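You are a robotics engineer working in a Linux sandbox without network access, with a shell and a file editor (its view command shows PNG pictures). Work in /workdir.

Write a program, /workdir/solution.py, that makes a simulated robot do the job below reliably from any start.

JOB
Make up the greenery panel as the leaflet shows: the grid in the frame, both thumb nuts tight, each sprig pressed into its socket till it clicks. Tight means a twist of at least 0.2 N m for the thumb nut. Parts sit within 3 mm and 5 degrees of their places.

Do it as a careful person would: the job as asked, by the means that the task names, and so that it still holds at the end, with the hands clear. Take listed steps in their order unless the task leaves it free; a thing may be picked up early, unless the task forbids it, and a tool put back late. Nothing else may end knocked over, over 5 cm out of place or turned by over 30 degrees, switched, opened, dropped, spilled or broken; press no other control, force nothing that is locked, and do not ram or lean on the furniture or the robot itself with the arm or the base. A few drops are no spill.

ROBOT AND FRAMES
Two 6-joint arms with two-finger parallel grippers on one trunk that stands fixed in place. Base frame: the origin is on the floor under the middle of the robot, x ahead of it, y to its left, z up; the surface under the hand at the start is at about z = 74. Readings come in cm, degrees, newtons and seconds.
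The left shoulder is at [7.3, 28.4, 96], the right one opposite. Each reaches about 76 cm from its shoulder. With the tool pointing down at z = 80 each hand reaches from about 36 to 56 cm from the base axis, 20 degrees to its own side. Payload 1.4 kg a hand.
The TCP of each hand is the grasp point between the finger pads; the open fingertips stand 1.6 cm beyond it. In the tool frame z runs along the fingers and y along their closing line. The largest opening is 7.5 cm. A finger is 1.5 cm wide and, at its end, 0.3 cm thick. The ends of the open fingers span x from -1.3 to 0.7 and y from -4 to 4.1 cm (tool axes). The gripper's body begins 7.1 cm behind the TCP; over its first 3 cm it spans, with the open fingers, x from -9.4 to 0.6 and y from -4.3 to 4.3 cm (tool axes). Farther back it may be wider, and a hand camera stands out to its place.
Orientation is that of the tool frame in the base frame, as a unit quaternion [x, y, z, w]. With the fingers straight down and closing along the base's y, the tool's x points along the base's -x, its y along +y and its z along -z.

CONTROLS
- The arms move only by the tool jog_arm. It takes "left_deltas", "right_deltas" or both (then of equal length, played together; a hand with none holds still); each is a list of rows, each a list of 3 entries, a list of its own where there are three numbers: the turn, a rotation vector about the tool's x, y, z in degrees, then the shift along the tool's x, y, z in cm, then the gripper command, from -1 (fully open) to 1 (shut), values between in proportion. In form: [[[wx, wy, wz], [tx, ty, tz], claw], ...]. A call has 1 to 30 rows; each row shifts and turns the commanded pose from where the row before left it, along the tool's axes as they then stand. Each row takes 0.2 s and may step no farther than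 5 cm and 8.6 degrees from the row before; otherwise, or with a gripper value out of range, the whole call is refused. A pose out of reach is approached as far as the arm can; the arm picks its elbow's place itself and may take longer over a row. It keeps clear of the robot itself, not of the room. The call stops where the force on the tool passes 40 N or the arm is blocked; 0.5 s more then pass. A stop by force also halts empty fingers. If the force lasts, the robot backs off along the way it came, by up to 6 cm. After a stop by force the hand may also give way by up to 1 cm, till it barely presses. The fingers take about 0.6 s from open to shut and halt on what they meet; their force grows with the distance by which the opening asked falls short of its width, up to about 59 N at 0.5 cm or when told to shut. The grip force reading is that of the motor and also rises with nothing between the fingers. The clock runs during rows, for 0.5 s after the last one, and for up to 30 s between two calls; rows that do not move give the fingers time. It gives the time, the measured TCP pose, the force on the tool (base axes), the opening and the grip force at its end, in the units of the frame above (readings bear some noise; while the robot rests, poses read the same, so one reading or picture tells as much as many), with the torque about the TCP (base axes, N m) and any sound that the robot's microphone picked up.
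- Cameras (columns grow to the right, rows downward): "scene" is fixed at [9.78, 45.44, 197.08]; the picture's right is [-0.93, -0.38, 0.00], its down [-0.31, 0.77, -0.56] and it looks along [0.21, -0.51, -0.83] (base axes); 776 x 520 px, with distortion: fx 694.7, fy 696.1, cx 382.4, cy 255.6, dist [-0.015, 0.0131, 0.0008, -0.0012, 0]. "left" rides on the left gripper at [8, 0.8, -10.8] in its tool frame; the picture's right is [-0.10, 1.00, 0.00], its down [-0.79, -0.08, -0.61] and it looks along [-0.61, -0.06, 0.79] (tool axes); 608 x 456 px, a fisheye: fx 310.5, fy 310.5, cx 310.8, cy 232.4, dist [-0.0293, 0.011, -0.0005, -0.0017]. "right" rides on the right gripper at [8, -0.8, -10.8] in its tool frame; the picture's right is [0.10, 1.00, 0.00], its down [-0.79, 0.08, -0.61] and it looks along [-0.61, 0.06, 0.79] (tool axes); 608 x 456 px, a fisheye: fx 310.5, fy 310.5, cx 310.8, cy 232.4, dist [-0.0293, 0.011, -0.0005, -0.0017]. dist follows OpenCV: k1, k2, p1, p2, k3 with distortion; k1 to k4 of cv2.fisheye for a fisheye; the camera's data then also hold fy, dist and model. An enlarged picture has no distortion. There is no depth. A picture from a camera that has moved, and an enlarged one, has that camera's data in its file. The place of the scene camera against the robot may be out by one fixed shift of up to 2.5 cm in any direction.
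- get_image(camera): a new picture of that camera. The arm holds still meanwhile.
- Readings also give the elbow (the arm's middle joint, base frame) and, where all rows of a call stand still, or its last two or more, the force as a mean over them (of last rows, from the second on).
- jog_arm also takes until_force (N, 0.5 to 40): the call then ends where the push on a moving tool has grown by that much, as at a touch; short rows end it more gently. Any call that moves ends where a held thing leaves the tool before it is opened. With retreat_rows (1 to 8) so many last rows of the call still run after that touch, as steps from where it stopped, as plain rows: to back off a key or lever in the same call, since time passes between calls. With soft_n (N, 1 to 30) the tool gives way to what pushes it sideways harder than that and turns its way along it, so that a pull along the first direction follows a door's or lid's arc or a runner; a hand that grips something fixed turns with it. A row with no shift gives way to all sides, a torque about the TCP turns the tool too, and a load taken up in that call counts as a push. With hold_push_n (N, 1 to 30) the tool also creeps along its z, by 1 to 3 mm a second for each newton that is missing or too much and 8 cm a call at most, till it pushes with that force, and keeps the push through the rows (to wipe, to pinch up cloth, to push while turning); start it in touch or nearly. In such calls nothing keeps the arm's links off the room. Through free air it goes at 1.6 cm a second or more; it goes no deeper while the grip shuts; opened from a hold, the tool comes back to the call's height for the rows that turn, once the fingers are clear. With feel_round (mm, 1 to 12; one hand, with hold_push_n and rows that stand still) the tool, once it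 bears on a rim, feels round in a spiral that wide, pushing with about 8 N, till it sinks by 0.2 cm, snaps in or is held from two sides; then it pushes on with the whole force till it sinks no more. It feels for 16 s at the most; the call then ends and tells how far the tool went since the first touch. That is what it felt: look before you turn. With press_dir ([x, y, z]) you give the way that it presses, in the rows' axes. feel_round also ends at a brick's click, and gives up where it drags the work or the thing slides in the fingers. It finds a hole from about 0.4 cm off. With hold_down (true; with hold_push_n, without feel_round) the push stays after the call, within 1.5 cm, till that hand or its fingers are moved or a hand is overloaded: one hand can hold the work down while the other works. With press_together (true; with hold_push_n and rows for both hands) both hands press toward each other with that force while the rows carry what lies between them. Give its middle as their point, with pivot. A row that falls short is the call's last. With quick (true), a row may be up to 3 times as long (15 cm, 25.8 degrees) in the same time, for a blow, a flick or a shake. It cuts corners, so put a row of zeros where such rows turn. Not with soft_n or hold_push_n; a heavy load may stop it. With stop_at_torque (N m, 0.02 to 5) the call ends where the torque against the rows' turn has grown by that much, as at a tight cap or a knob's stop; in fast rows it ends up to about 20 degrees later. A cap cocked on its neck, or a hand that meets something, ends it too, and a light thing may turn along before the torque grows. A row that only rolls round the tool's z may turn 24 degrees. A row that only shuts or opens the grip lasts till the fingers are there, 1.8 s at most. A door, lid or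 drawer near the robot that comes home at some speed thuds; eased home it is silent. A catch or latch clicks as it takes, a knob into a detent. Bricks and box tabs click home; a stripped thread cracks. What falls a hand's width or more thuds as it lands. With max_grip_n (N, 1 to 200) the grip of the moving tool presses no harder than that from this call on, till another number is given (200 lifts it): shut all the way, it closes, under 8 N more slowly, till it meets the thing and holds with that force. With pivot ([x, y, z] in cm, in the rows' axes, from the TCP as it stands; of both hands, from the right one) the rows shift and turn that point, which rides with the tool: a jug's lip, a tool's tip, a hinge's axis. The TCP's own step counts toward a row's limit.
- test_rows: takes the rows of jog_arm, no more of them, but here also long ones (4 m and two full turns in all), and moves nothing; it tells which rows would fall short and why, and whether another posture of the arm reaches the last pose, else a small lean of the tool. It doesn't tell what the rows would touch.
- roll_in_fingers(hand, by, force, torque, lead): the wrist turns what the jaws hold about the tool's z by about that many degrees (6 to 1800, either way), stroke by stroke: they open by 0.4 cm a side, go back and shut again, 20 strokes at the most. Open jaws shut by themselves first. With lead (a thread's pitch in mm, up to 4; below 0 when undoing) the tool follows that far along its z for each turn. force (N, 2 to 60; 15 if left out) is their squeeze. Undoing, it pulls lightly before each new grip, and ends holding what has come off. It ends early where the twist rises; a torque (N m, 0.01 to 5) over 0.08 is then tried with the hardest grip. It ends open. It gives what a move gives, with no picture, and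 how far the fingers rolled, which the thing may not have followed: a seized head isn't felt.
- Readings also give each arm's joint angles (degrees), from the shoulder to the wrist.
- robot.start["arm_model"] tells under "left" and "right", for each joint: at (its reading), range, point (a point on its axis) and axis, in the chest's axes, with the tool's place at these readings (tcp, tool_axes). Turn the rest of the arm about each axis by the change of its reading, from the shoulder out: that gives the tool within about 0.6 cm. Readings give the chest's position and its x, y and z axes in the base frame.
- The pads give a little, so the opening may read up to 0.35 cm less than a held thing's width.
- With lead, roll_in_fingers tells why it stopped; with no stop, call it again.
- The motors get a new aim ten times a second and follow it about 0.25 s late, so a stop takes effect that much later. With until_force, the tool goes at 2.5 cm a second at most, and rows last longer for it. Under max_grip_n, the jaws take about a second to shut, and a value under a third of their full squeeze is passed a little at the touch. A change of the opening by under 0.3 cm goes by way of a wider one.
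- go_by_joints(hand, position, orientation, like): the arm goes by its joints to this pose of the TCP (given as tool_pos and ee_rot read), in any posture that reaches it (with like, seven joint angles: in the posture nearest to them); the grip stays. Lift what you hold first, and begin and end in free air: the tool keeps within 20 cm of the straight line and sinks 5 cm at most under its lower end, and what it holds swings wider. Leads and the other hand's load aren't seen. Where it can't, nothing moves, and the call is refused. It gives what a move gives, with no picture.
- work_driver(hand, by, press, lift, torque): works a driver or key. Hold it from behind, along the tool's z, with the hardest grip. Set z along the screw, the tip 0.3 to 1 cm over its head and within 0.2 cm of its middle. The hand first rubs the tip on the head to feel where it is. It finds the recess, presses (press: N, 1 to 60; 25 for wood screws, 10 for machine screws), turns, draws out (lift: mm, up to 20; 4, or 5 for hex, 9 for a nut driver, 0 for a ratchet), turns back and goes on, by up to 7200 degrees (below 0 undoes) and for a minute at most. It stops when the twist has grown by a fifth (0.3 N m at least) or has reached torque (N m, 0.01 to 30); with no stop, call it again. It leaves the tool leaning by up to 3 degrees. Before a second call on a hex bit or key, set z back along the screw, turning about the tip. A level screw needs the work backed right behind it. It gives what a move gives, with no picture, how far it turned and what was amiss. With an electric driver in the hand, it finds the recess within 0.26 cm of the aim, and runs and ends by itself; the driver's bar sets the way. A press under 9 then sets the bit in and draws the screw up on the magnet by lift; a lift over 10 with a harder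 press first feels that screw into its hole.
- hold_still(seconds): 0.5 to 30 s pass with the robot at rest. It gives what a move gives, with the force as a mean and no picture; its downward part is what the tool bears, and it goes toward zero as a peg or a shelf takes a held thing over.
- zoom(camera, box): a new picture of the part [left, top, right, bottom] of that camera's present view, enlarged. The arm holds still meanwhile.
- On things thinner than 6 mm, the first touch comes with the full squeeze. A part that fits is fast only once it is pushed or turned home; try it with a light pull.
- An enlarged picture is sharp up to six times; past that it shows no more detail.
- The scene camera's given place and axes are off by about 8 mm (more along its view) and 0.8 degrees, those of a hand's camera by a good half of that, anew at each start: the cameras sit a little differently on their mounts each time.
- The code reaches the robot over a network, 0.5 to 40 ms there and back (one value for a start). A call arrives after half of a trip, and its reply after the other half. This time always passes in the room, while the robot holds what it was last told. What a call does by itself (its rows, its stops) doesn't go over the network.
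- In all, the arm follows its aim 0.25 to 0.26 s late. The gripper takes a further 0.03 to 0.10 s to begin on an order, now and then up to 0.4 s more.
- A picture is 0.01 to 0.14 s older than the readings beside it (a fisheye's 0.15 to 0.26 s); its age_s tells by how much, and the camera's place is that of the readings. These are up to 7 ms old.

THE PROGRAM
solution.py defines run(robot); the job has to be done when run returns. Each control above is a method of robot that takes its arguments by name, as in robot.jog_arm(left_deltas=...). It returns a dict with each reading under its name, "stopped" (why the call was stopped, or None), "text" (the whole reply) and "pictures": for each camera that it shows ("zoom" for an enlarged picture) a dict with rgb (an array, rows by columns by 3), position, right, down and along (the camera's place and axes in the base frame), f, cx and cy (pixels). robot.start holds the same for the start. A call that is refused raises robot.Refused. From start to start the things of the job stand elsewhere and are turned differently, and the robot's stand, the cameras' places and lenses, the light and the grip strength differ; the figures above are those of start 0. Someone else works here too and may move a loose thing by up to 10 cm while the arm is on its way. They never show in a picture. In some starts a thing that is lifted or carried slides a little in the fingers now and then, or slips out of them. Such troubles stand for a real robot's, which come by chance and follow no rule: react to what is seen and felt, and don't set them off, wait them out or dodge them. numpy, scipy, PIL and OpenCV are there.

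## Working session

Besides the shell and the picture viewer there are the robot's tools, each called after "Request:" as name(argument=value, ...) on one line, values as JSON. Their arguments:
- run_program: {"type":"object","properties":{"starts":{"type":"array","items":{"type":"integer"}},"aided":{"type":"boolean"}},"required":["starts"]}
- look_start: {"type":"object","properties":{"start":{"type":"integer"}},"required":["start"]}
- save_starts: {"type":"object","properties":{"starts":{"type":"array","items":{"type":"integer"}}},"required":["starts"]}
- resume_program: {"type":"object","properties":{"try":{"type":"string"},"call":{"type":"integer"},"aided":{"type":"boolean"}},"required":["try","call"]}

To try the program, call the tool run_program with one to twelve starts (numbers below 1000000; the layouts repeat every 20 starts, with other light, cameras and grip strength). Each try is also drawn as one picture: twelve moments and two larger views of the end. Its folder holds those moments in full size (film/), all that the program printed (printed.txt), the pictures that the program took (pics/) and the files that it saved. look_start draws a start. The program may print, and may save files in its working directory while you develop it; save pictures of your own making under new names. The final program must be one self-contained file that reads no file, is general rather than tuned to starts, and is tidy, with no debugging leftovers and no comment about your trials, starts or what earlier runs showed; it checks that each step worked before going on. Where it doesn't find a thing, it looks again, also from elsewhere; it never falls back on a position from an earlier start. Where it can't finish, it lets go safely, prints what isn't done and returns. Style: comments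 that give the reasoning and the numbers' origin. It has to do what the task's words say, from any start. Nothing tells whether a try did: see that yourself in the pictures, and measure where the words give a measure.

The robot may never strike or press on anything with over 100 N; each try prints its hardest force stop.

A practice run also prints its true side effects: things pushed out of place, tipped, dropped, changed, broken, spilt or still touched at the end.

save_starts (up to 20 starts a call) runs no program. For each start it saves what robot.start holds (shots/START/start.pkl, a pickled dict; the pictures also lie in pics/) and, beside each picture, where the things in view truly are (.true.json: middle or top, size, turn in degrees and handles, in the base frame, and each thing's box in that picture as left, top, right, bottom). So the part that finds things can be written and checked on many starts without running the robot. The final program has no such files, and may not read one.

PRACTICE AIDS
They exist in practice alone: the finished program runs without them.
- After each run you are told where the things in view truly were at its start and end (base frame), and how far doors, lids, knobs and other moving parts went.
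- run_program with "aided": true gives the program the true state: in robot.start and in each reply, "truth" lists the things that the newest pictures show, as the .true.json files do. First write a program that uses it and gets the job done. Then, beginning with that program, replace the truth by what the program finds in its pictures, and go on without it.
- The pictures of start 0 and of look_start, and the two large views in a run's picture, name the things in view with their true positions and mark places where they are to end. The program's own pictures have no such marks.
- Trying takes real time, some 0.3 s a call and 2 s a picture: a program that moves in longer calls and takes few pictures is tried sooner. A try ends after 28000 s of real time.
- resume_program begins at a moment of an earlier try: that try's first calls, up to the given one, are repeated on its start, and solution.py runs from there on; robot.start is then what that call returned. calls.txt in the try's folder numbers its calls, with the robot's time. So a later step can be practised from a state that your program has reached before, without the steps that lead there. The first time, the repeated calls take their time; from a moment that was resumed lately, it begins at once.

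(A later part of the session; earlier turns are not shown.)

```bash
cd /workdir; cat src/70_world.py src/80_cell.py
```

```text
# ---------------------------------------------------------------------------
# Finding the loose parts, and what stands in the hands' way
# ---------------------------------------------------------------------------

WORK_LOW, WORK_HIGH = (10, -85), (85, 70)      # corners of the part of the table that is searched


class Thing:
    """A nut or a sprig. centre is the middle of its head; axis points from its foot to there."""

    def __init__(self, kind, centre):
        self.kind, self.centre, self.axis = kind, np.asarray(centre, float), UP
        self.fitted = False

    @property
    def T(self):
        return pose(swing(UP, self.axis), self.centre)


def circle(count, radius):
    angles = np.arange(count) * 360 / count
    return radius * np.column_stack([cosd(angles), sind(angles)])


def head_scores(pics, kind, points):
    """How well a head of this kind at each point agrees with the pictures (1 at best).

    A head is a disc of its colour and size with no more of that colour round it. A corner of
    something large in the same colour reaches about 0.6.
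    """
    total, weights = np.zeros(len(points)), np.zeros(len(points))
    disc = np.vstack([circle(4, 0.35), circle(12, 0.75)]) * (kind.radius - 0.1)
    halo = circle(14, kind.radius + 0.7)
    for pic in pics:
        T = pic.T
        uv, distance = pic.project(points), norm(points - T[:3, 3])
        steepness = (T[2, 3] - points[:, 2]) / distance
        k = np.flatnonzero(pic.sees(uv) & (steepness > 0.35))
        inner, outer = (uv[k, None] + ring * (pic.focal[0] / distance[k, None, None]) for ring in (disc, halo))
        own = pic.mask(kind.colour)
        # A green stem or another sprig in front of the head tells nothing either way.
        known = 1 - np.max([pic.mask(name) for name in ("yellow", "boxwood") if name != kind.colour], 0)
        filled = sample(own, inner).mean(1) / np.maximum(sample(known, inner).mean(1), 0.5)
        weight = sample(pic.clear, outer).mean(1) ** 4 * steepness[k] ** 2
        total[k] += weight * (np.minimum(filled, 1) - sample(own, outer).mean(1))
        weights[k] += weight
    return total / (weights + 0.02)


def find_heads(pics, kind, low=WORK_LOW, high=WORK_HIGH):
    """(score, place) of everything that looks like a head of this kind, the best first."""
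    xs, ys = (np.arange(a, b, 0.5) for a, b in zip(low, high))
    points = lattice(xs, ys, [TABLE + kind.height - dz for dz in ([0.1] if kind == NUT else [0, 1.3])])
    scores = head_scores(pics, kind, points).reshape(len(xs), len(ys), -1)
    peaks = np.flatnonzero((scores == ndimage.maximum_filter(scores, 11)) & (scores > 0.4))
    return sorted(zip(scores.flat[peaks], points[peaks]), key=lambda found: -found[0])


DIRECTIONS = np.concatenate([np.insert(circle(int(90 * sind(tilt)) + 1, sind(tilt)), 2, cosd(tilt), 1)
                             for tilt in range(0, 181, 4)])


def stem_scores(pics, kind, centre):
    """How well a sprig's axis in each of DIRECTIONS agrees with the pictures.

    Each picture gives up to 0.5 where it shows the stem, down to -0.5 where it shows none,
    and 0 where the stem would be hidden.
    """
    total = np.zeros(len(DIRECTIONS))
    spine = centre - np.linspace(2.55, 3.45, 5)[:, None] * DIRECTIONS[:, None]
    for pic in pics:
        sight = unit(centre - pic.T[:3, 3])
        across = unit(np.cross(DIRECTIONS, sight))[:, None]
        green = [sample(pic.mask("stem"), pic.project(spine + d * across)) for d in (-0.6, -0.12, 0.12, 0.6)]
        beyond = sample(pic.mask("stem"), pic.project(centre - 4.2 * DIRECTIONS[:, None]))
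        on_head = norm(np.cross(spine - centre, sight)) < kind.radius + 0.2
        in_front = ((spine - centre) @ sight < 0) & (kind != BOXWOOD)
        shown = (in_front | ~on_head) & pic.sees(pic.project(spine))
        apart = np.where(on_head, 0.5, 1 - (green[0] + green[3] + beyond) / 2)
        total += np.mean(shown * np.minimum((green[1] + green[2]) / 2 - 0.5, apart / 2), 1)
    return total


# The robot's own base plate, which reaches over the table's edge: its corners and its top.
PLATE_LOW, PLATE_HIGH, PLATE_TOP = (-9.0, -44.0), (16.0, 44.0), 86.0


class Room:
    """A height map of all that must not be touched, apart from the nuts and sprigs.

    A place is free where some picture shows the table behind it; above 2 cm, wood counts
    as free too, as the frame and the sprig holder are no higher. Other work is taken to be
    5.5 cm high. Pale things beyond the frame are leaflets on stands that slope at 60 degrees.
    """
    ORIGIN, CELL = np.array([-10.0, -95.0, TABLE]), 0.5
    SHAPE = (220, 350, 60)

    def __init__(self, pics, things, frame):
        cells = self.ORIGIN + self.CELL * lattice(range(self.SHAPE[0]), range(self.SHAPE[1]), [0])
        cells = cells.reshape(*self.SHAPE[:2], 3)
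        height, solid = np.zeros(self.SHAPE[:2]), np.ones(self.SHAPE[:2], bool)
        for level, top in ((0.7, 2.0), (2.3, 3.8), (3.8, 5.5)):
            free, seen, pale = np.zeros((3,) + self.SHAPE[:2])
            for pic in pics:
                uv = pic.project(cells + level * UP)
                sees = sample(self.bare(pic, things), uv) > 0.99
                ground = pic.mask("table") + (level > FRAME_RIM) * pic.mask("wood")
                free += sees * (sample(cv2.morphologyEx(ground, cv2.MORPH_CLOSE, np.ones((5, 5))), uv) > 0.7)
                pale += sees * sample(pic.mask("white"), uv)
                seen += sees
            solid &= ndimage.binary_opening((free <= 0.15 * seen) & (seen > 0), iterations=1)
            height[solid] = top
            if level < FRAME_RIM:
                table, paper = (ndimage.binary_opening(votes > 0.6 * seen, iterations=3) for votes in (free, pale))
        in_frame = apply(inv(frame), cells)
        away = frame[:3, 1] * np.sign(frame[:3, 1] @ frame[:3, 3])
        depth = (cells - frame[:3, 3]) @ away
        height[depth < np.percentile(depth[table], 0.5) + 0.7] = 0      # the floor before the table's edge
        beyond = (height > 0) & (depth > FRAME_OUTER[1] + 4)
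        stand = ndimage.binary_fill_holes(ndimage.binary_propagation(paper & beyond, mask=beyond)).astype(np.float32)
        slope = [sample(stand, self.index(cells - run * away)[..., 1::-1]) for run in np.arange(0, 16, self.CELL)]
        height = np.where(stand, np.cumprod(slope, 0).sum(0) * self.CELL * np.tan(np.radians(60)), height)
        height[np.all(np.abs(in_frame[..., :2]) < np.add(FRAME_OUTER, 0.2), -1)] = FRAME_RIM
        height[np.all(np.abs(in_frame[..., :2]) < FRAME_INNER, -1)] = 0
        height[np.all((cells[..., :2] > PLATE_LOW) & (cells[..., :2] < PLATE_HIGH), -1)] = PLATE_TOP - TABLE
        self.height, self.cells = height, cells
        self.elbow_room = ndimage.distance_transform_edt(ndimage.binary_closing(table, iterations=3)
                                                         & (height == 0)) * self.CELL
        filled = np.arange(self.SHAPE[2]) * self.CELL <= height[..., None] - 0.01
        self.distances = ((ndimage.distance_transform_edt(~filled) - ndimage.distance_transform_edt(filled))
                          * self.CELL - self.CELL / 2).astype(np.float32)
        self.skyline = (TABLE + ndimage.maximum_filter(height, 7)).astype(np.float32)

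    @staticmethod
    def bare(pic, things):
        """Where the picture shows neither the hand nor one of the things."""
        bare = pic.clear.copy()
        for thing in things:
            radius = (thing.kind.radius + 0.9) * pic.focal[0] / norm(thing.centre - pic.T[:3, 3])
            cv2.circle(bare, tuple(pic.project(thing.centre).astype(int).tolist()), int(radius) + 2, 0, -1)
        return bare

    def index(self, points):
        return (points - self.ORIGIN) / self.CELL

    def distance(self, points):
        return ndimage.map_coordinates(self.distances, np.moveaxis(self.index(points), -1, 0), order=1, mode="nearest")

    def top(self, points):
        """The greatest height within 1.5 cm of each point."""
        return sample(self.skyline, self.index(points)[..., 1::-1])


def hand_points(hand, gap):
    """Points on the hand's surface in the tool frame, and the room to be left round each."""
    rows = []
    for side in (1, -1):
        corners = finger_corners(side, gap)
        for a, b, count in ((0, 8, 9), (2, 4, 7), (4, 6, 4), (2, 8, 6)):
            rows += [(*p, 0.0) for face in (0, 1) for p in np.linspace(corners[a + face], corners[b + face], count)]
    rows += [(*p, 0.8) for p in lattice(np.linspace(-11.2, 0.6, 5), np.linspace(-4.6, 4.6, 4), [-6.6, -10.2])]
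    rows += [(*p, 5.0) for p in lattice([-4.4], [0], [-16, -20, -24])]                   # the wrist's motors
    rows += [(x, -0.8 * SIDE[hand], -12.8, r) for x, r in ((3, 1.0), (6, 1.0), (9, 2.4))]   # the camera on its rod
    return np.array(rows)[:, :3], np.array(rows)[:, 3]


# ---------------------------------------------------------------------------
# The work cell: looking round, choosing grips and travelling
# ---------------------------------------------------------------------------

class Trouble(Exception):
    """A step did not work out; the hand is empty or can safely let go."""


# Where the hands look from: azimuth, radius, height, heading and lean, for the right arm; the
# left one mirrors them. The far ones pass over the leaflets. The last is the place of rest.
LOOKOUTS = [(50, 22, 96, -20, 0), (45, 36, 104, 25, 25), (20, 36, 104, -30, 20), (0, 22, 96, 25, 0),
            (-15, 37, 104, 20, 28), (-40, 34, 104, -10, 15), (-35, 22, 96, -15, 0)]
HEADINGS = np.arange(-180.0, 180.0, 10.0)


class Cell:
    def __init__(self, robot):
        self.robot = robot
        self.arms = [Arm(robot, hand) for hand in SIDE]
        self.calibration = Calibration(self.arms)
        self.frame = self.grid = self.loose_grid = self.room = self.busy = None
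        self.things = []

    # -- Looking round ------------------------------------------------------

    def lookout(self, arm, azimuth, radius, z, heading, lean):
        return arm.station(SIDE[arm.hand] * azimuth, radius, z, SIDE[arm.hand] * heading, lean)

    def tour(self, arm, lookouts):
        pics = []
        for lookout in lookouts:
            arm.follow(arm.sweep(arm.T, self.lookout(arm, *lookout)), 4.5, 8.5)
            arm.pause()
            pics.append(arm.look())
        return pics

    def survey(self):
        pics = []
        for arm in self.arms:
            own = self.tour(arm, LOOKOUTS)
            arm.errors.mount_at_tips = find_mount(arm.hand, own)
            pics += own
        self.grid, self.frame = (self.find_panel(pics, shape) for shape in (Grid, Frame))
        self.calibration.solve()
        self.calibration = Calibration(self.arms)      # once more, now that the cameras are known better
        for panel, pic in itertools.product((self.grid, self.frame), pics):
            self.sight(pic, panel)
        self.calibration.solve()
        self.things = [Thing(kind, place) for kind in (NUT, *PLANTING)
                       for _, place in find_heads(pics, kind)[:kind.count]]
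        self.room, self.loose_grid = Room(pics, self.things, self.frame.T), self.grid.T

    def find_panel(self, pics, shape):
        fits = [(pic, fit_panel(pic, shape, match_from_above(pic, shape, TABLE))) for pic in pics]
        fits = [(pic, fit) for pic, fit in fits if fit]
        if not fits:
            return None
        panel = Panel(shape, max((fit for _, fit in fits), key=lambda fit: fit.count * fit.support).T, TABLE)
        for pic, fit in fits:
            if norm(fit.T[:3, 3] - panel.T[:3, 3]) < 6:
                self.sight(pic, panel, fit.T @ flat_pose(0, 0, 180 * (fit.T[:3, 0] @ panel.T[:3, 0] < 0), 0))
        return panel

    def sight(self, pic, panel, guess=None):
        fit = fit_panel(pic, panel.shape, panel.T if guess is None else guess, (0.8, 0.5, 0.3, 0.2))
        if fit:
            self.calibration.add(pic, panel, fit)
        return fit

    def views(self, arm, target, distance, count, leans=(-15, 0, 15, 30, 45)):
        """Pictures of a point from count sides, as different as the arm can manage."""
        R = hand_axes(*lattice(HEADINGS, leans).T)
        # The fingers hide the picture's lower half, so the point is put 18 degrees above its middle.
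        poses = pose(R, target - R @ apply(arm.errors.mount(), distance * np.array([0, -sind(18), cosd(18)])))
        cost = self.cost(arm, shift(-2 * UP) @ poses, FULL_GAP)
        cost += 5 * self.hidden(arm, poses, target)
        poses = poses[cost < min(cost.min() + 1, 10)]
        novelty = -norm((poses - arm.T)[:, :3, :3]).sum(1)
        for taken in range(count if len(poses) else 0):
            T = poses[novelty.argmax()]
            novelty = np.minimum(norm((poses - T)[:, :3, :3]) @ [1, 0, 2], novelty if taken else np.inf)
            self.travel(arm, T)
            yield arm.look()

    def hidden(self, arm, poses, target):
        """For each pose, whether something stands between the hand's camera and the target."""
        line = np.linspace(poses[..., :3, :] @ arm.errors.mount()[:, 3], target, 20)[:-3]
        hidden = self.room.distance(line) < 0.3
        for thing in self.things:
            if norm(thing.centre - target) > 1:
                hidden |= norm(line - thing.centre) < thing.kind.radius + 0.8
        return hidden.any(0)

    def look_round(self):
        """New pictures of the whole table from both arms."""
        pics = []
        for arm in self.arms:
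            arm.set_gap(FULL_GAP)
            self.travel(arm, self.lookout(arm, *LOOKOUTS[0]))
            pics += self.tour(arm, LOOKOUTS)
        return pics

    # -- Choosing poses and travelling --------------------------------------

    def clearance(self, arm, poses, gap, ignore=None):
        """The least distance between the hand and anything else, for each pose."""
        points, room = hand_points(arm.hand, gap)
        points = apply(poses, points)
        distance = np.minimum(self.room.distance(points), points[..., 2] - TABLE + 0.4)
        for thing in self.things:
            if thing is not ignore:
                offset = points - thing.centre
                offset[..., 2] = np.maximum(offset[..., 2], 0)     # the hand comes and goes from above
                distance = np.minimum(distance, norm(offset) - thing.kind.radius)
        return (distance - room).min(-1)

    def reach(self, arm, poses, rise=3.5):
        """The joints' least distance from their stops, in the poses and a little above them."""
        return np.minimum(*(joint_margin(inverse(arm.hand, arm.errors.reading(shift(z * UP) @ poses)))
                            for z in (0, rise)))

    def cost(self, arm, poses, gap, ignore=None):
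        """0 for a pose that is easy to reach and well clear of all things; about 10 where it would touch."""
        margin = self.reach(arm, poses)
        cost, able = np.full(margin.shape, np.inf), (margin > 0) & (arm.foot_clearance(poses) > 1.5)
        if able.any():
            lack = np.maximum(1.0 - self.clearance(arm, poses[able], gap, ignore), 0)
            cost[able] = 10 * lack ** 2 + 4 * np.maximum(1 - margin[able] / 15, 0) ** 2
        return cost

    def travel(self, arm, goal, load=None):
        """Go up, round the shoulder and down to the goal; load holds points of what is carried."""
        if self.busy not in (None, arm):
            self.rest(self.busy)
        self.busy, start = arm, arm.T
        path = np.concatenate([[start], arm.sweep(start, goal), [goal]])
        points, room = hand_points(arm.hand, arm.gap)
        lift = (self.skyline(apply(path, points), room) + room - apply(path, points)[..., 2]).max(1)
        if load is not None:
            tops = self.skyline(apply(path, load), 0.5)
            tops[tops == PLATE_TOP] = TABLE     # what lies under the plate's rim stays under it
            lift = np.maximum(lift, (tops - apply(path, load)[..., 2]).max(1))
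        level = ndimage.maximum_filter1d(path[:, 2, 3] + lift + 1.5, 5)
        path[:, 2, 3] = np.maximum(path[:, 2, 3], level)
        rise, fall = (shift(np.minimum(3.0, above_it[2, 3] - T[2, 3]) * UP) @ T
                      for T, above_it in ((start, path[0]), (goal, path[-1])))
        arm.follow([rise, *arm.reachable(path), fall, goal], 4.0)
        if arm.reply["stopped"]:
            raise Trouble(f"the {arm.hand} hand was stopped on its way ({arm.reply['stopped']})")
        arm.pause()
        if not arm.is_at(goal):
            log('SHORT', goal[:3, 3], arm.T[:3, 3], arm.q, inverse(arm.hand, goal))
            arm.move_by(4 * unit((arm.T[:3, 3] - shoulder(arm.hand)) * [1, 1, 0]) * (arm.foot_clearance(arm.T) < 3) + UP)
            raise Trouble(f"the {arm.hand} hand did not get to its place")

    def skyline(self, points, room):
        """The height of whatever stands near each point."""
        tops = self.room.top(points)
        for thing in self.things:
            near = norm(points[..., :2] - thing.centre[:2]) < thing.kind.radius + room + 2
            tops = np.maximum(tops, near * (thing.centre[2] + max(thing.kind.radius, -thing.axis[2] * 3.6)))
        return np.maximum(tops, TABLE + STUD_TOP)

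    def rest(self, arm):
        self.travel(arm, self.lookout(arm, *LOOKOUTS[-1]))
        self.busy = None
```

```bash
cd /workdir; cat src/85_handle.py
```

```text
# ---------------------------------------------------------------------------
# Handling nuts and sprigs
# ---------------------------------------------------------------------------

# How each is handled: where its head's middle lies in the tool frame, the jaws' opening before
# the grip, how far the hand hovers from it, and the tilts at which it lies still on the table.
Manner = namedtuple("Manner", "hold opening hover rests")
NUT_MANNER = Manner(np.array([0.05, 0, 0.85]), 3.6, 2.5, (0, 90))
SPRIG_MANNER = Manner(np.array([-0.3, 0, 0.3]), 5.6, 4.5, (57, 90, 120))
SQUEEZE = 40                       # N; neither part is harmed, and a ball turns less in a firm grip

# A way to take a thing: the hand's pose in the thing's frame, and whether it can be fitted from that grip.
Plan = namedtuple("Plan", "cost arm thing grip direct")


def manner(kind):
    return NUT_MANNER if kind == NUT else SPRIG_MANNER


def grips(kind, leans, sides):
    """Hand poses round a thing in its own frame, a row of all headings for each lean and sideways tilt."""
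    lean, side, heading = lattice(leans, [0] if kind == NUT else sides, HEADINGS).T.reshape(3, -1, len(HEADINGS))
    R = about(2, heading) @ about(0, side) @ hand_axes(0, lean)
    return pose(R, -R @ manner(kind).hold), lean, side


def backed(T, distance):
    """Tool poses drawn back as steeply upward as the fingers can slide past what lies between them."""
    return shift(distance * unit(UP - T[..., 2:3, 1] * T[..., :3, 1])) @ T


def resting_height(kind, tilt):
    """How high the head's middle is when a thing at this tilt touches the table."""
    if kind == NUT:
        return np.maximum(0.6 * np.abs(cosd(tilt)) + kind.radius * sind(tilt), kind.height * cosd(tilt))
    return np.maximum(WHITE.radius, kind.height * cosd(tilt) + STEM_RADIUS * sind(tilt))


class Handler(Cell):
    held = in_hand = None          # the nut or sprig in the busy hand, and its pose in the tool frame

    # -- Finding ------------------------------------------------------------

    def recognise(self, pics, thing, within):
        """Put a thing where the pictures show one of its kind that no other accounts for."""
        others = [other.centre for other in self.things if other is not thing]
        found = [(score - 0.02 * min(norm(place - thing.centre), 8), place)
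                 for score, place in find_heads(pics, thing.kind, np.maximum(thing.centre[:2] - within, WORK_LOW),
                                                np.minimum(thing.centre[:2] + within, WORK_HIGH))
                 if score > 0.55 and all(norm(place - other) > 2.8 for other in others)]
        if found:
            thing.centre = max(found, key=lambda candidate: candidate[0])[1]
        return bool(found)

    def locate(self, arm, thing):
        """Measure a loose thing's place and axis in two close views; False if it was elsewhere."""
        expected = thing.centre
        arm.set_gap(FULL_GAP)
        views = [(pic, arm.zoom(expected, 6)) for pic in self.views(arm, expected, 19, 2, (0, 15, 30, 45))]
        pics, zooms = [view[0] for view in views], [view[1] for view in views]
        if not self.recognise(pics, thing, 13) and not self.recognise(self.look_round(), thing, np.inf):
            raise Trouble(f"a {thing.kind.name} is nowhere to be seen")
        if norm((thing.centre - expected)[:2]) > 2.2:
            return False
        if thing.kind == NUT:
            axes = [UP, -UP, *(about(2, HEADINGS[::3]) @ [1, 0, 0])]
            fit = max((fit_near(zooms, Nut, pose(swing(UP, axis), thing.centre), (10, 0), 1, 1, (1.0, 0.6, 0.3, 0.2))
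                       for axis in axes), key=lambda fit: fit.support + 0.1 * fit.T[2, 2])
            thing.centre, thing.axis = fit.T[:3, 3], UP if fit.T[2, 2] > cosd(15) else fit.T[:3, 2]
        else:
            fit = fit_near(zooms, Head(thing.kind), shift(thing.centre), (0, 0), 1, 1, (1.2, 0.8, 0.6))
            thing.centre = fit.T[:3, 3]
            scores = stem_scores(zooms, thing.kind, thing.centre)
            log('stem', scores[0], scores.max(), DIRECTIONS[scores.argmax()])
            scores[0] = max(scores[0], 0) + 0.35      # most stand upright, and the holder hides the stem
            scores[thing.centre[2] - thing.kind.height * DIRECTIONS[:, 2] < TABLE - 0.6] = -np.inf
            axis = DIRECTIONS[(scores + 0.05 * DIRECTIONS[:, 2]).argmax()]
            thing.axis = UP if axis[2] > cosd(10) else axis
        log('located', thing.kind.name, thing.centre, thing.axis, fit.support)
        return fit.support > 0.35

    # -- Choosing a grip ----------------------------------------------------

    def grip_cost(self, arm, poses, thing):
        """The cost of hand poses on a thing, with the way to and from them."""
        how = manner(thing.kind)
        return np.maximum(*(self.cost(arm, backed(poses, d), how.opening, thing) for d in (0, how.hover / 2)))

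    def fitting_cost(self, arm, poses, thing, foot):
        """The cost of hand poses that hold a thing with its foot on a stud or socket."""
        sunk = raised(poses, 0 if thing.kind == NUT else -STEM_LENGTH)
        return self.grip_cost(arm, sunk, thing) + 6 * self.hidden(arm, poses, foot)

    def plan(self, thing, foot, arms):
        """The best way to take a thing whose foot is to go to a point.

        A sprig is fitted from a lean of 20 degrees or more, as only then the hand's camera sees
        its stem. Where no grip suits both ends, the thing is first laid down more handily.
        """
        goal, plans = shift(foot + thing.kind.height * UP), []
        leans, best = (np.arange(-36, 50, 12), 12) if thing.kind == NUT else (np.arange(20, 70, 8), 28)
        for arm in arms:
            G, lean, side = grips(thing.kind, leans, np.arange(-45, 50, 15))
            cost = self.grip_cost(arm, thing.T @ G, thing) + np.abs(lean - best) / 16 + np.abs(side) / 15
            able = np.isfinite(cost.min(1))
            if able.any():
                cost[able] += self.fitting_cost(arm, goal @ G[able], thing, foot).min(1)[:, None]
                cost += self.hidden(arm, thing.T @ G, thing.centre)
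                plans.append(Plan(cost.min(), arm, thing, G.reshape(-1, 4, 4)[cost.argmin()], True))
        for arm in arms if min([plan.cost for plan in plans] + [np.inf]) > 9 else ():
            G, lean, side = grips(thing.kind, np.arange(-150, 210, 12), (-30, -15, 0, 15, 30))
            cost = self.grip_cost(arm, thing.T @ G, thing) + np.abs(lean - best) / 30 + np.abs(side) / 15 + 9
            plans.append(Plan(cost.min(), arm, thing, G.reshape(-1, 4, 4)[cost.argmin()], False))
        return min(plans, key=lambda plan: plan.cost + (plan.arm is not self.busy))

    # -- Taking, carrying and laying down -----------------------------------

    def fetch(self, kind, foot):
        """End with a thing of this kind in a hand that can bring its foot to the point."""
        loose = [thing for thing in self.things if thing.kind == kind and not thing.fitted]
        if not loose:
            raise Trouble(f"no {kind.name} is left")
        plan = min((self.plan(thing, foot, self.arms) for thing in loose), key=lambda plan: plan.cost)
        for _ in range(12):
            arm, thing = plan.arm, plan.thing
            self.study(arm)
            found = self.locate(arm, thing)
            plan = self.plan(thing, foot, self.arms)
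            log('plan', plan.cost, plan.arm.hand, plan.direct, -plan.grip[2, :3])
            if np.isinf(plan.cost):
                raise Trouble(f"a {kind.name} is out of reach")
            if found and plan.arm is arm and self.take(plan):
                if self.inspect() and self.fitting_pose(foot)[0] < 16:
                    return
                self.lay_down()
        raise Trouble(f"no good grip on a {kind.name} was found")

    def take(self, plan):
        """Grip a thing and lift it; False if it is no longer where it was seen."""
        arm, thing, how = plan.arm, plan.thing, manner(plan.thing.kind)
        shape, reaches = (Nut, (0.6, 0.3, 0.2)) if thing.kind == NUT else (Head(thing.kind), (0.9, 0.6, 0.5))
        arm.set_gap(how.opening)
        self.travel(arm, backed(thing.T @ plan.grip, how.hover))
        for _ in range(2):         # a look from just above it, and one when it is between the fingers
            fit = fit_near([arm.zoom(thing.centre, 4.5)], shape, thing.T, (0, 0), 0.25, 0.15, reaches)
            log('take', fit.support, fit.x[3:])
            if fit.support < 0.35:
                arm.move(backed(thing.T @ plan.grip, how.hover))
                return False
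            thing.centre = fit.T[:3, 3]
            T = thing.T @ plan.grip
            arm.settle(raised(T, max(0, TABLE + 0.2 - apply(T, hand_points(arm.hand, how.opening)[0])[:, 2].min())))
        arm.shut(SQUEEZE)
        log('gap', arm.gap, apply(inv(arm.T), thing.centre))
        if arm.gap < 1.3 * thing.kind.radius:
            self.release(arm, how)
            return False
        self.things.remove(thing)
        self.held, self.in_hand = thing, inv(arm.T) @ thing.T
        self.in_hand[1, 3] = 0     # the jaws centre it
        arm.move_by(3 * UP, 0.7)
        return True

    def release(self, arm, how):
        """Open the jaws and draw the hand back; what it held is noted where it is left."""
        if self.held:
            T = arm.T @ self.in_hand
            self.held.centre, self.held.axis = T[:3, 3], T[:3, 2]
            self.things.append(self.held)
            self.held = None
        arm.set_gap(how.opening)
        arm.move(backed(arm.T, how.hover))

    def check_grip(self):
        if self.busy.gap < 1.3 * self.held.kind.radius:
            raise Trouble(f"a {self.held.kind.name} slipped out of the fingers")

    def inspect(self):
        """Measure how the held thing lies in the hand; gives the picture, or None if that fails."""
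        self.check_grip()
        arm, kind, T = self.busy, self.held.kind, self.busy.T
        pic = arm.zoom(apply(T @ self.in_hand, -1.3 * UP), kind.radius + 2.2)

        def fit_in_hand(shape, spread, reaches):
            H = self.in_hand
            fit = Fit([pic], shape, lambda x: T @ pose(rot([*x[:2], 0]) @ H[:3, :3], H[:3, 3] + x[2:]), spread, reaches)
            log(' inhand', fit.count, fit.support, fit.x)
            return fit

        if kind == NUT:
            fit = fit_in_hand(Nut, [1, 6, 0.2, 0.1, 0.2], (0.6, 0.3, 0.2, 0.12))
        else:
            head = fit_in_hand(Head(kind), [0, 0, 0.3, 0.01, 0.3], (0.9, 0.6, 0.5))
            if head.support > 0.3:
                self.in_hand = inv(T) @ head.T
            fit = fit_in_hand(Stem, [5, 3, 0.08, 0.03, 0.08], (0.4, 0.25, 0.15, 0.1))
            if fit.support < 0.6:  # it is not as it seemed: look for the stem all round the head
                scores = stem_scores([pic], kind, apply(T, self.in_hand[:3, 3]))
                axis = DIRECTIONS[(scores + 0.05 * DIRECTIONS @ (T @ self.in_hand)[:3, 2]).argmax()]
                self.in_hand[:3, :3] = swing(UP, axis @ T[:3, :3])
                fit = fit_in_hand(Stem, [5, 5, 0.08, 0.03, 0.08], (0.4, 0.25, 0.15, 0.1))
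        if fit.support < 0.5 or fit.count < 15:
            return None
        self.in_hand = inv(T) @ fit.T
        return pic

    def upright(self, R, foot):
        """The hand pose nearest to the axes R that stands the held thing upright on a point."""
        R = swing(R @ self.in_hand[:3, 2], UP) @ R
        return pose(R, foot - R @ apply(self.in_hand, -self.held.kind.height * UP))

    def fitting_pose(self, foot):
        """The cheapest hand pose that stands the held thing on a stud or socket, after its cost."""
        poses = pose(about(2, HEADINGS), foot) @ self.upright(self.busy.T[:3, :3], ZERO)
        cost = self.fitting_cost(self.busy, poses, self.held, foot) - self.reach(self.busy, poses) / 50
        return cost.min(), poses[cost.argmin()]

    def carry(self, goal):
        kind = self.held.kind
        self.travel(self.busy, goal, apply(self.in_hand, [-kind.height * UP, *kind.radius * DIRECTIONS[::100]]))
        self.check_grip()

    def mate(self, target, find, depth):
        """Bring the held thing's foot onto a stud or into a socket, till it has sunk by depth.

        That needs it within 0.2 cm, so find(picture, target) measures the target in the same
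        picture as the thing. Gives the target as last measured.
        """
        arm = self.busy
        self.carry(raised(self.fitting_pose(target)[1], 0.9))
        for attempt in range(6):
            zoom = self.inspect()
            if not zoom:
                break
            target = find(zoom, target)
            if attempt:
                # It bears on the rim, which tells how far along the line of sight its foot is.
                foot = apply(arm.T @ self.in_hand, -self.held.kind.height * UP)
                if abs(foot[2] - target[2]) < 0.5:
                    self.in_hand[:3, 3] += (zoom.on_plane(zoom.project(foot), target[2] - 0.05) - foot) @ arm.T[:3, :3]
                log(' RIM', foot - target, apply(arm.T @ self.in_hand, -self.held.kind.height * UP) - target)
                arm.move_by(0.8 * UP)
            T = self.upright(arm.T[:3, :3], target)
            arm.settle(raised(T, 0.55))
            arm.ease_down(raised(T, -0.65))
            log(' sunk', (arm.T - T)[:3, 3], arm.value('wrist_force'))
            self.check_grip()
            if T[2, 3] - arm.T[2, 3] > depth:
                return target
        raise Trouble(f"the {self.held.kind.name} does not go into place")

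    def lay_down(self):
        """Lay the held thing on a free part of the table, so that it is easy to take again."""
        arm, thing, how = self.busy, self.held, manner(self.held.kind)
        spots, space = self.room.cells[::6, ::6].reshape(-1, 3), self.room.elbow_room[::6, ::6].ravel()
        for other in self.things:
            space = np.minimum(space, norm(spots[:, :2] - other.centre[:2]) - other.kind.radius)
        merit = (np.minimum(space, 8) - np.abs(norm((spots - shoulder(arm.hand))[:, :2]) - 36) / 4
                 - norm(spots - arm.T[:3, 3]) / 30)
        options = []
        for spot, tilt in itertools.product(spots[np.argsort(-merit)[:6]], how.rests):
            lying = pose(about(2, HEADINGS[::2]) @ about(1, tilt), spot + resting_height(thing.kind, tilt) * UP)
            poses = lying[:, None] @ pose(about(2, HEADINGS[::2]), ZERO) @ inv(self.in_hand)
            next_grip = grips(thing.kind, [max(28, tilt - 40)], [0])[0][0, len(HEADINGS) // 2]
            cost = (self.grip_cost(arm, poses, thing) + tilt / 10 + 3 * np.abs(poses[..., 2, 1])
                    + np.minimum(self.grip_cost(arm, lying @ next_grip, thing), 8)[:, None])
            options.append((cost.min(), poses.reshape(-1, 4, 4)[cost.argmin()]))
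        cost, T = min(options, key=lambda option: option[0])
        log('lay', cost, (T @ self.in_hand)[:3, 3], (T @ self.in_hand)[:3, 2])
        self.carry(raised(T, 1))
        arm.lower(raised(T, -0.6), 4)
        self.release(arm, how)
```

```bash
cd /workdir; cat src/90_job.py; cat dev/hooks.py; cat dev/build.sh
```

```text
# ---------------------------------------------------------------------------
# The job
# ---------------------------------------------------------------------------

PINCH = np.array([0.0, 0.0, 1.0])      # the middle of the fingertips' flat ends, in the tool frame
GRID_MANNER = Manner(PINCH, 3.0, 4.0, (0,))
GRID_POINTS = lattice(np.linspace(-12.7, 12.7, 9), np.linspace(-8, 8, 6), [0])
TIGHT = 0.38                           # N m: the 0.2 asked, and what friction may add to the reading


def pinch(heading, lean, foot):
    """Poses in which the fingertips hold an upright round thing and end level with its point foot."""
    R = hand_axes(heading, lean)
    drop = np.maximum(0.7 * sind(lean), -0.45 * sind(lean)) + 0.6 * cosd(lean)
    return pose(R, foot + np.multiply.outer(drop, UP) - R @ PINCH)


class Job(Handler):
    def __init__(self, robot):
        super().__init__(robot)
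        self.studied, self.nuts = set(), {}

    def steps(self):
        """The leaflet's steps in their order."""
        yield "finding the parts", self.survey
        yield "the grid in the frame", self.seat_grid
        for name, x in (("first", STUD_X), ("second", -STUD_X)):
            yield f"the {name} thumb nut", partial(self.fasten, x)
        for kind in PLANTING:
            for number in range(kind.count):
                yield f"{kind.name} {number + 1}", partial(self.plant, kind)

    def do(self):
        steps = list(self.steps())
        while steps:
            for _ in range(6):
                try:
                    log('==', steps[0][0], self.arms[0].reply['time_s'], self.arms[1].reply['time_s'])
                    steps[0][1]()
                    break
                except (Trouble, self.robot.Refused) as trouble:
                    print(f"{steps[0][0]}: {trouble}")
                    self.let_go()
            else:
                break
            del steps[0]
            checkpoint(self, len(steps))
        if self.busy:
            self.rest(self.busy)
        print("Not done: " + ", ".join(name for name, _ in steps) if steps else "The panel is made up.")

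    def let_go(self):
        """Empty the hand safely after a step has gone wrong."""
        arm = self.busy
        if self.held:
            try:
                self.check_grip()
                self.lay_down()
            except (Trouble, self.robot.Refused):
                thing = self.held
                self.release(arm, manner(thing.kind))
                thing.centre[2], thing.axis = TABLE + thing.kind.height, UP
        elif arm and arm.claw == 1:
            if arm.gap > 0.5:
                arm.lower(raised(arm.T, TABLE + 2 - arm.T[2, 3]), 6)
            self.release(arm, GRID_MANNER)

    # -- The grid -----------------------------------------------------------

    def plan_grid(self, grid):
        """The arm, its pose on one of the grid's sockets, and the grid's pose in the frame."""
        index, heading, lean = lattice(range(len(SOCKETS)), HEADINGS, range(0, 50, 10)).T
        sockets = SOCKETS[index.astype(int)]
        poses = pinch(heading, lean, np.column_stack([sockets, np.full(len(index), BAR + 0.2)]))
        # Best is a grip at the middle, where the grid hangs level, with an eye to either side of the camera.
        awkward = lean / 15 + norm(sockets) / 2 + np.abs(cosd(heading))
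        plans = []
        for arm, turn in itertools.product(self.arms, (0, 180)):
            seat = flat_pose(0, 0, turn, FRAME_FLOOR)
            cost = awkward + sum(self.cost(arm, T @ poses, GRID_MANNER.opening) for T in (grid, self.frame.T @ seat))
            plans.append((cost.min(), arm, poses[cost.argmin()], seat))
        cost, *plan = min(plans, key=lambda plan: plan[0])
        if np.isinf(cost):
            raise Trouble("the grid is out of reach")
        return plan

    def locate_grid(self, arm, near):
        """The grid's pose, looked for near a pose and then everywhere."""
        arm.set_gap(FULL_GAP)
        for look in (lambda: self.views(arm, near[:3, 3], 27, 2), self.look_round):
            for pic in look():
                guesses = [near] + [match_from_above(pic, Grid, TABLE + z) for z in (0, FRAME_RIM)]
                fits = [fit for fit in (fit_panel(pic, Grid, guess) for guess in guesses) if fit]
                if fits:
                    return max(fits, key=lambda fit: fit.count).T
        raise Trouble("the grid is nowhere to be seen")

    def is_seated(self, grid):
        """Both eyes are round their studs and down on the back board; on a stud's top one is 1.8 cm higher."""
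        eyes = np.abs(apply(inv(self.frame.T) @ grid, [[STUD_X, 0, 0], [-STUD_X, 0, 0]]))
        log('eyes', eyes.ravel())
        return bool(np.all(np.abs(eyes - [STUD_X, 0, FRAME_FLOOR]) < [0.7, 0.7, 0.45]))

    def seat_grid(self):
        for _ in range(4):
            arm = self.plan_grid(self.loose_grid)[0]
            self.loose_grid = self.locate_grid(arm, self.loose_grid)
            if self.is_seated(self.loose_grid):
                self.grid = Panel(Grid, self.loose_grid, TABLE + FRAME_FLOOR)
                return
            arm, grip, seat = self.plan_grid(self.loose_grid)
            if arm not in self.studied:
                for pic in self.views(arm, self.frame.T[:3, 3], 27, 3):
                    self.sight(pic, self.frame)
                self.calibration.solve()
            if self.take_grid(arm, grip):
                self.lay_grid(arm, inv(grip), seat)
        raise Trouble("the grid does not go down over the studs")

    def take_grid(self, arm, grip):
        arm.set_gap(GRID_MANNER.opening)
        self.travel(arm, raised(self.loose_grid @ grip, 5))
        for height in (1.8, 0):
            fit = fit_panel(arm.look(), Grid, self.loose_grid)
            if not fit:
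                return False
            self.loose_grid = fit.T
            arm.settle(raised(fit.T @ grip, height))
        arm.shut(200)
        if arm.gap < SOCKET_RADIUS:
            raise Trouble("the fingers missed the grid")
        arm.move_by(3 * UP, 0.7)
        arm.pause()
        return True

    def lay_grid(self, arm, in_hand, seat):
        """Carry the held grid to the frame and lower its eyes over the studs."""

        def held(pics):
            fit = fit_near(pics, Grid, arm.T @ in_hand, (4, 4), 0.5, 0.5, (1.0, 0.6, 0.35, 0.2, 0.12))
            log('held', fit.count, fit.support, fit.x)
            if arm.gap < SOCKET_RADIUS or fit.support < 0.35:
                raise Trouble("the grid slipped in the fingers")
            return inv(arm.T) @ fit.T

        in_hand, frame = held([arm.look()]), self.frame.T
        try:
            self.travel(arm, raised(frame @ seat @ inv(in_hand), 3.2), apply(in_hand, GRID_POINTS))
            for attempt in range(7):
                zooms = [arm.zoom(apply(frame, [x, 0, STUD_TOP]), 3) for x in (STUD_X, -STUD_X)]
                in_hand = held([arm.look(), *zooms])
                fit = fit_near(zooms, Studs, frame, (0.1, 1), 0.4, 0.07, (0.8, 0.4, 0.2, 0.1))
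                log('studs', fit.count, fit.support, fit.x)
                if fit.support > 0.3:
                    frame = fit.T
                home = frame @ seat @ inv(in_hand)
                arm.settle(raised(home, STUD_TOP - FRAME_FLOOR + 0.3), 0.06)
                if attempt:        # the first look only brings the eyes close over the studs
                    left = arm.lower(raised(home, -0.2), 5)
                    log('left', left, (arm.T - home)[:3, 3])
                    if left < 0.6:
                        break
        finally:
            self.loose_grid = arm.T @ in_hand
        self.release(arm, GRID_MANNER)

    def study(self, arm):
        """Calibrate an arm on the seated grid before it first works there."""
        if arm not in self.studied:
            arm.set_gap(FULL_GAP)
            for pic in self.views(arm, self.grid.T[:3, 3], 24, 4, (0, 15, 30)):
                fit = self.sight(pic, self.grid)
                log('study', fit and fit.support, fit and fit.x)
            self.calibration.solve()
            self.studied.add(arm)

    # -- The nuts -----------------------------------------------------------

    def fasten(self, x):
        if x not in self.nuts:
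            self.nuts[x] = self.set_nut(x)
        self.tighten(x)
        # The frame has a little play between its stops, and turning the nut may have moved it.
        self.grid, self.studied = Panel(Grid, self.grid.T, self.grid.z), set()

    def set_nut(self, x):
        """Put a nut on a stud, where it sinks by 0.38 cm before its thread begins."""
        top = [x, 0, STUD_TOP - FRAME_FLOOR]
        self.fetch(NUT, apply(self.grid.T, top))
        arm, nut = self.busy, self.held

        def find_stud(zoom, _):
            fit = fit_near([arm.look(), zoom], Grid, self.grid.T, (0.15, 0.3), 0.2, 0.06, (0.5, 0.3, 0.2, 0.12))
            log(' grid', fit.count, fit.support, fit.x)
            return apply(fit.T, top)

        stud = self.mate(apply(self.grid.T, top), find_stud, 0.24)
        self.release(arm, NUT_MANNER._replace(hover=0))
        nut.fitted, nut.axis, nut.centre = True, UP, stud + (EYE_TOP + NUT.height - top[2]) * UP
        return nut

    def stroke(self, arm, nut):
        """The hand poses of the longest clockwise stroke round a nut.

        At a lean of 12 degrees the wrist stays nearly over the nut; more lean reaches farther.
        """
        offset, strokes = nut.centre - shoulder(arm.hand), [(-np.inf, [])]
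        headings = atan2d(offset[1], offset[0]) + np.arange(104, -105, -8)
        for lean in (12, 0, 20, 28, 36):
            poses = pinch(headings, np.full(len(headings), lean), nut.centre - 0.4 * UP)
            runs, count = ndimage.label(self.cost(arm, raised(poses, 1), NUT_MANNER.opening, nut) < 2.5)
            strokes += [(np.sum(runs == run) - abs(lean - 12) / 4, poses[runs == run]) for run in range(1, count + 1)]
        return max(strokes, key=lambda stroke: stroke[0])[1]

    def tighten(self, x):
        """Run the nut down stroke by stroke (6.3 turns), then twist it tight in small steps."""
        nut = self.nuts[x]
        arm = max(self.arms, key=lambda arm: len(self.stroke(arm, nut)) * (1.5 if arm is self.busy else 1))
        self.study(arm)
        stroke = self.stroke(arm, nut)
        if len(stroke) < 6:
            raise Trouble("there is no room to turn the nut")
        log('stroke', len(stroke), stroke[0][:3, 2])

        def grip_afresh(force):
            arm.set_gap(NUT_MANNER.opening)
            arm.follow(stroke[norm((stroke - arm.T)[:, :3, 1]).argmin()::-1], 4.5, 8.5)
            arm.settle(stroke[0], 0.2)
            arm.shut(force)
            if arm.gap < NUT.radius:
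                self.nuts.pop(x).fitted = False
                raise Trouble("the nut is not on its stud")

        if norm(arm.T[:3, 3] - nut.centre) > 2.5:
            self.travel(arm, raised(stroke[0], 2.5))
        turned = 0
        while turned < 4500:
            grip_afresh(30)
            # The hand sinks by 0.1 cm in a stroke, so the nut is pressed lightly into its thread.
            arm.follow(shift(np.linspace(ZERO, -0.1 * UP, len(stroke) - 1)) @ stroke[1:], 4.5, 8.5, stop_at_torque=0.25)
            turned += 8 * (len(stroke) - 1)
            log(' turned', turned, arm.value('wrist_force'), arm.value('moment')[2], arm.gap, bool(arm.reply['stopped']))
            if arm.reply["stopped"] or turned > 2600:
                grip_afresh(200)
                if self.twist(arm, nut):
                    break
        else:
            raise Trouble("the nut does not get tight")
        self.release(arm, NUT_MANNER)
        fit = fit_near([arm.zoom(nut.centre, 3)], Nut, nut.T, (1, 0), 0.08, 0.5, (0.6, 0.3, 0.2))
        log('nut', fit.support, fit.x)
        if fit.support < 0.35 or fit.x[5] > 0.35:
            raise Trouble("the nut is not down on the grid")

    @staticmethod
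    def twist(arm, nut):
        """Turn by 2 degrees at a time; True once the nut has twice in a row stood up to TIGHT."""
        step = pose(about(2, -2), nut.centre) @ shift(-nut.centre)
        torques = [0]
        for _ in range(18):
            arm.move(step @ arm.T)
            torques.append(arm.value("moment")[2])
            if min(torques[-2:]) > TIGHT:
                break
        log('twist', torques)
        return min(torques[-2:]) > TIGHT

    # -- The sprigs ---------------------------------------------------------

    def plant(self, kind):
        """Fit a sprig into the farthest free socket for its kind, so that none is later in the hand's way."""
        tops = [np.array([*xy, SOCKET_TOP]) for xy in PLANTING[kind]]
        free = [top for top in tops if not any(thing.fitted and norm((thing.centre - apply(self.grid.T, top))[:2]) < 2
                                               for thing in self.things)]
        top = max(free, key=lambda top: norm(apply(self.grid.T, top) - shoulder("right")))
        self.fetch(kind, apply(self.grid.T, top))
        arm, sprig = self.busy, self.held

        def find_socket(zoom, near):
            fit = fit_near([zoom], Socket, shift(near), (0, 0), 0.25, 0.04, (0.5, 0.3, 0.15, 0.1))
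            log(' socket', fit.count, fit.support, fit.x[3:])
            return fit.T[:3, 3] if fit.support > 0.35 else near

        socket = self.mate(apply(self.grid.T, top), find_socket, 0.5)
        arm.heard, home = "", self.upright(arm.T[:3, :3], socket - STEM_LENGTH * UP)
        for force in (10, 12):     # it clicks at about 7 N
            arm.move_by((home[2, 3] - arm.T[2, 3] - 0.4) * UP, 0.2, until_force=force)
            log(' press', (arm.T - home)[:3, 3], arm.value('wrist_force'), arm.heard)
            if "snap" in arm.heard:
                sprig.fitted = True
                self.release(arm, SPRIG_MANNER._replace(opening=5.2))
                return
        arm.move_by(2 * UP, 0.5)
        raise Trouble(f"the {kind.name} does not click")


def run(robot):
    Job(robot).do()


# ---- development hooks (never part of the final file)
import pickle as _pickle
np.set_printoptions(precision=2, suppress=True, linewidth=190)
def log(*a):
    with open('log.txt', 'a') as f: print(*[round(float(x), 2) if isinstance(x, (float, np.floating)) else x for x in a], file=f)
class _P(_pickle.Pickler):
    def persistent_id(s, o):
        if isinstance(o, Picture):
            for k in ('smooth', 'colours', 'clear'): o.__dict__.pop(k, None)
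            o.masks = {}
        if isinstance(o, type) and globals().get(o.__name__) is o and o.__module__ == __name__: return 'class ' + o.__name__
        if isinstance(o, Room) and not s.room: return 'room'
        return 'robot' if o is s.robot and o is not None else None
def dump(o, f, robot=None, room=False):
    with open(f, 'wb') as fh: p = _P(fh); p.robot = robot; p.room = room; p.dump(o)
def undump(f, robot=None):
    import os
    u = _pickle.Unpickler(open(f, 'rb'))
    u.persistent_load = lambda i: robot if i == 'robot' else undump(os.path.dirname(f) + '/room.pkl') if i == 'room' else globals()[i[6:]]
    return u.load()
_count = [0]; _last = [0]; STEP_CALLS = 260
class Abort(BaseException): pass
class Counting:
    def __init__(s, r): s._r = r; s.start = r.start; s.Refused = r.Refused
    def __getattr__(s, n):
        f = getattr(s._r, n)
        def g(**k):
            _count[0] += 1
            if _count[0] - _last[0] > STEP_CALLS: log('ABORT'); raise Abort
            r = f(**k)
            if r.get('stopped') and 'as was asked' not in r['stopped'] and 'amount asked' not in r['stopped']: log('  STOP', _count[0], r['stopped'][:150])
            for l in r['text'].splitlines():
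                if l.startswith('heard') and 'snap' not in l or 'out of reach' in l: log('  NOTE', _count[0], l[:220])
            return r
        return g
def checkpoint(job, left):
    import os
    if not os.path.exists('room.pkl'): dump(job.room, 'room.pkl', room=True)
    _last[0] = _count[0]
    dump((job, left, _count[0]), f'cp{left}.pkl', job.robot); log('checkpoint', left, 'call', _count[0])
def _wrap(name):
    f = getattr(Arm, name)
    def g(arm, *a):
        import os, copy
        p = f(arm, *a); os.makedirs('p', exist_ok=True)
        q = copy.copy(p); q.rgb = cv2.imencode('.jpg', p.rgb[:, :, ::-1], [1, 97, cv2.IMWRITE_JPEG_SAMPLING_FACTOR, cv2.IMWRITE_JPEG_SAMPLING_FACTOR_444])[1]; q.arm = copy.copy(arm); q.arm.lens = q.arm.reply = None
        J = _job[0]
        dump((q, a, J.in_hand, J.held, J.things, J.grid, J.frame), f'p/{_count[0]}.pkl', arm.robot); log(f'  #{_count[0]}', name)
        return p
    setattr(Arm, name, g)
_job = [None]
_wrap('look'); _wrap('zoom')
RESUME = None
def run(robot):
    robot = Counting(robot)
    if RESUME:
        job, left, _count[0] = undump(RESUME, robot)
        for arm in job.arms: arm.read(robot.start)
        every = Job.steps
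        Job.steps = lambda s: list(every(s))[-left:][:LIMIT]
    else:
        job = Job(robot); every = Job.steps
        Job.steps = lambda s: [x for x in every(s) if not any(k in x[0] for k in SKIP)]
    _job[0] = job
    _last[0] = _count[0]
    try: job.do()
    except Abort: print('aborted')
    except Exception:
        import traceback; log(traceback.format_exc()); raise
LIMIT = None; SKIP = ()
#!/bin/bash
# build.sh [extra python line]: development build
cd /workdir; cat src/*.py dev/hooks.py > dev/sol.py; cp dev/sol.py solution.py; echo "$1" >> solution.py; python3 -m pyflakes solution.py 2>/dev/null
python3 -c "import ast;ast.parse(open('/workdir/solution.py').read())"
```

```bash
cd /workdir; cat dev/exp.py dev/v.py dev/ed.py; grep -n "" runs/019_start25/log.txt | tail -45; ls runs/019_start25
```

```text
from util import *
def survey(robot):
    arms={h:Arm(robot,h) for h in SIDE}; pics={h:[] for h in SIDE}
    for h,a in arms.items():
        s=SIDE[h]
        st=[(50,22,96,-20,0),(45,36,104,25,25),(20,36,104,-30,20),(0,22,96,25,0),(-15,37,104,20,28),(-40,34,104,-10,15),(-35,22,96,-15,0)]
        for az,r,z,hd,ln in st:
            a.follow(a.sweep(a.T,a.station(s*az,r,z,s*hd,ln)),4.5,8.5); a.jog([(ZERO,ZERO)]); pics[h].append(a.look())
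    return arms,pics
def strip(o):
    if isinstance(o,Picture):
        for k in ('smooth','colours','clear'): o.__dict__.pop(k,None)
        o.masks={}
class P(pickle.Pickler):
    def persistent_id(s,o):
        strip(o)
        return 'robot' if o is s.robot and o is not None else None
def save(o,f,robot=None):
    with open(f,'wb') as fh: p=P(fh); p.robot=robot; p.dump(o)
def restore(f,robot=None):
    u=pickle.Unpickler(open(f,'rb')); u.persistent_load=lambda i:robot; return u.load()
def say(arm,tag=''):
    r=arm.reply; h=arm.hand
    extra=[l for l in r['text'].split('\n') if not l.startswith(('left_','right_','chest','time_s'))]
    print(tag,'t',r['time_s'],'p',arm.T[:3,3],'F',r.get(h+'_mean force',r[h+'_wrist_force']),'M',r[h+'_moment'],'gap',arm.gap,r[h+'_grasp_force'],'|',' '.join(extra)[:420])
def d6(T): return np.r_[rotvec(T[:3,:3]),T[:3,3]]
def job1(robot):
    J=restore('/workdir/runs/007_start1/job.pkl',robot); J2,D=restore('/workdir/runs/009_start1/d.pkl')
    for a in J.arms: a.errors.values=np.r_[a.errors.values,0,0,0]
    arm=J.arms[1]; J.grid=Panel(Grid,J.frame.T,74.9)
    for e in D['panel']: e[0].arm=arm; J.sight(e[0],J.grid)
    J.calibration.solve()
    K={k.name:k for k in (NUT,*PLANTING)}
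    for t in J.things: t.kind=K[t.kind.name]
    return J,arm
import glob as _g
def rd(run): return _g.glob(f'/workdir/runs/{run[0]:03d}_start{run[1]}')[0]
def shot(run,n):
    q,a,H,held,things,grid,frame=undump(f'{rd(run)}/p/{n}.pkl'); q.rgb=cv2.imdecode(q.rgb,1)[:,:,::-1].copy()
    q.args,q.H,q.held,q.things,q.grid,q.frame,q.n=a,H,held,things,grid,frame,n; return q
def lab(p,im=None):
    im=show(p) if im is None else im; cv2.putText(im,str(p.n),(6,26),0,.9,(0,255,255),2); return im
def over(im,p,shape,T,col=(0,0,255),r=1.5): return dots(im,p.project(apply(T,shape.outline(apply(inv(T),p.T[:3,3]))[:,0])),col,r)
import re
def logs(run): return open(rd(run)+'/log.txt').read()
# v.py run start cols width n...
from exp import *
a=list(map(int,sys.argv[1:])); mont([lab(shot(a[:2],n)) for n in a[4:]],'/workdir/view/a.png',a[2],a[3])
def sub(f,*pairs):
    s=open('/workdir/src/'+f).read()
    for a,b in zip(pairs[::2],pairs[1::2]):
        assert a in s,(f,a); s=s.replace(a,b)
    open('/workdir/src/'+f,'w').write(s)
def between(f,a,b,new):
    s=open('/workdir/src/'+f).read(); i=s.index(a); j=s.index(b,i) if b else len(s)
    open('/workdir/src/'+f,'w').write(s[:i]+new+s[j:])
169:  #347 zoom
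170:take 0.16 [-0.03 -0.01 -0.  ]
171:  #352 look
172:  #353 zoom
173:  #356 look
174:  #357 zoom
175:stem -0.1 0.0 [0.04 0.05 1.  ]
176:located yellow sprig [ 54.08 -37.76  77.69] [0. 0. 1.] 0.8
177:plan 1.35 right True [ 0.45 -0.26  0.85]
178:  #361 zoom
179:take 0.02 [-0.01  0.01 -0.  ]
180:  #366 look
181:  #367 zoom
182:  #370 look
183:  #371 zoom
184:plan 0.0 right True [ 0.47 -0.    0.88]
185:  #374 look
186:  #375 zoom
187:  STOP 376 stopped in row 28 (right hand): the force on the tool passed its limit at 40 N (the readings are from after the stop); the commanded pose is now the m
188:== yellow sprig 3 22.7 587.2
189:  STOP 377 stopped in row 2 (right hand): the force on the tool passed its limit at 40 N (the readings are from after the stop); the commanded pose is now the me
190:== yellow sprig 3 22.7 589.1
191:  STOP 378 stopped in row 4 (right hand): the force on the tool passed its limit at 40 N (the readings are from after the stop); the commanded pose is now the me
192:== yellow sprig 3 22.7 591.0
193:  STOP 379 stopped in row 2 (right hand): the force on the tool passed its limit at 40 N (the readings are from after the stop); the commanded pose is now the me
194:== yellow sprig 3 22.7 592.5
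195:  STOP 380 stopped in row 3 (right hand): the force on the tool passed its limit at 40 N (the readings are from after the stop); the commanded pose is now the me
196:== yellow sprig 3 22.7 594.4
197:  STOP 381 stopped in row 3 (right hand): the force on the tool passed its limit at 40 N (the readings are from after the stop); the commanded pose is now the me
198:  STOP 382 stopped in row 2 (right hand): the force on the tool passed its limit at 40 N (the readings are from after the stop); the commanded pose is now the me
199:  NOTE 382 right hand out of reach, approached as far as the arm can: row 1 (row 1: the arm can't take that pose from this posture; short by 1.1 cm and 0.0 degrees)
200:Traceback (most recent call last):
201:  File "solution.py", line 1931, in run
202:    try: job.do()
203:         ~~~~~~^^
204:  File "solution.py", line 1614, in do
205:    self.rest(self.busy)
206:    ~~~~~~~~~^^^^^^^^^^^
207:  File "solution.py", line 1288, in rest
208:    self.travel(arm, self.lookout(arm, *LOOKOUTS[-1]))
209:    ~~~~~~~~~~~^^^^^^^^^^^^^^^^^^^^^^^^^^^^^^^^^^^^^^^
210:  File "solution.py", line 1272, in travel
211:    raise Trouble(f"the {arm.hand} hand was stopped on its way ({arm.reply['stopped']})")
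212:<run_path>.Trouble: the right hand was stopped on its way (stopped in row 2 (right hand): the force on the tool passed its limit at 40 N (the readings are from after the stop); the commanded pose is now the measured one)
213:
calls.txt
cp10.pkl
cp11.pkl
cp12.pkl
cp13.pkl
cp8.pkl
cp9.pkl
film
film.png
log.txt
p
pics
printed.txt
room.pkl
solution.py
```

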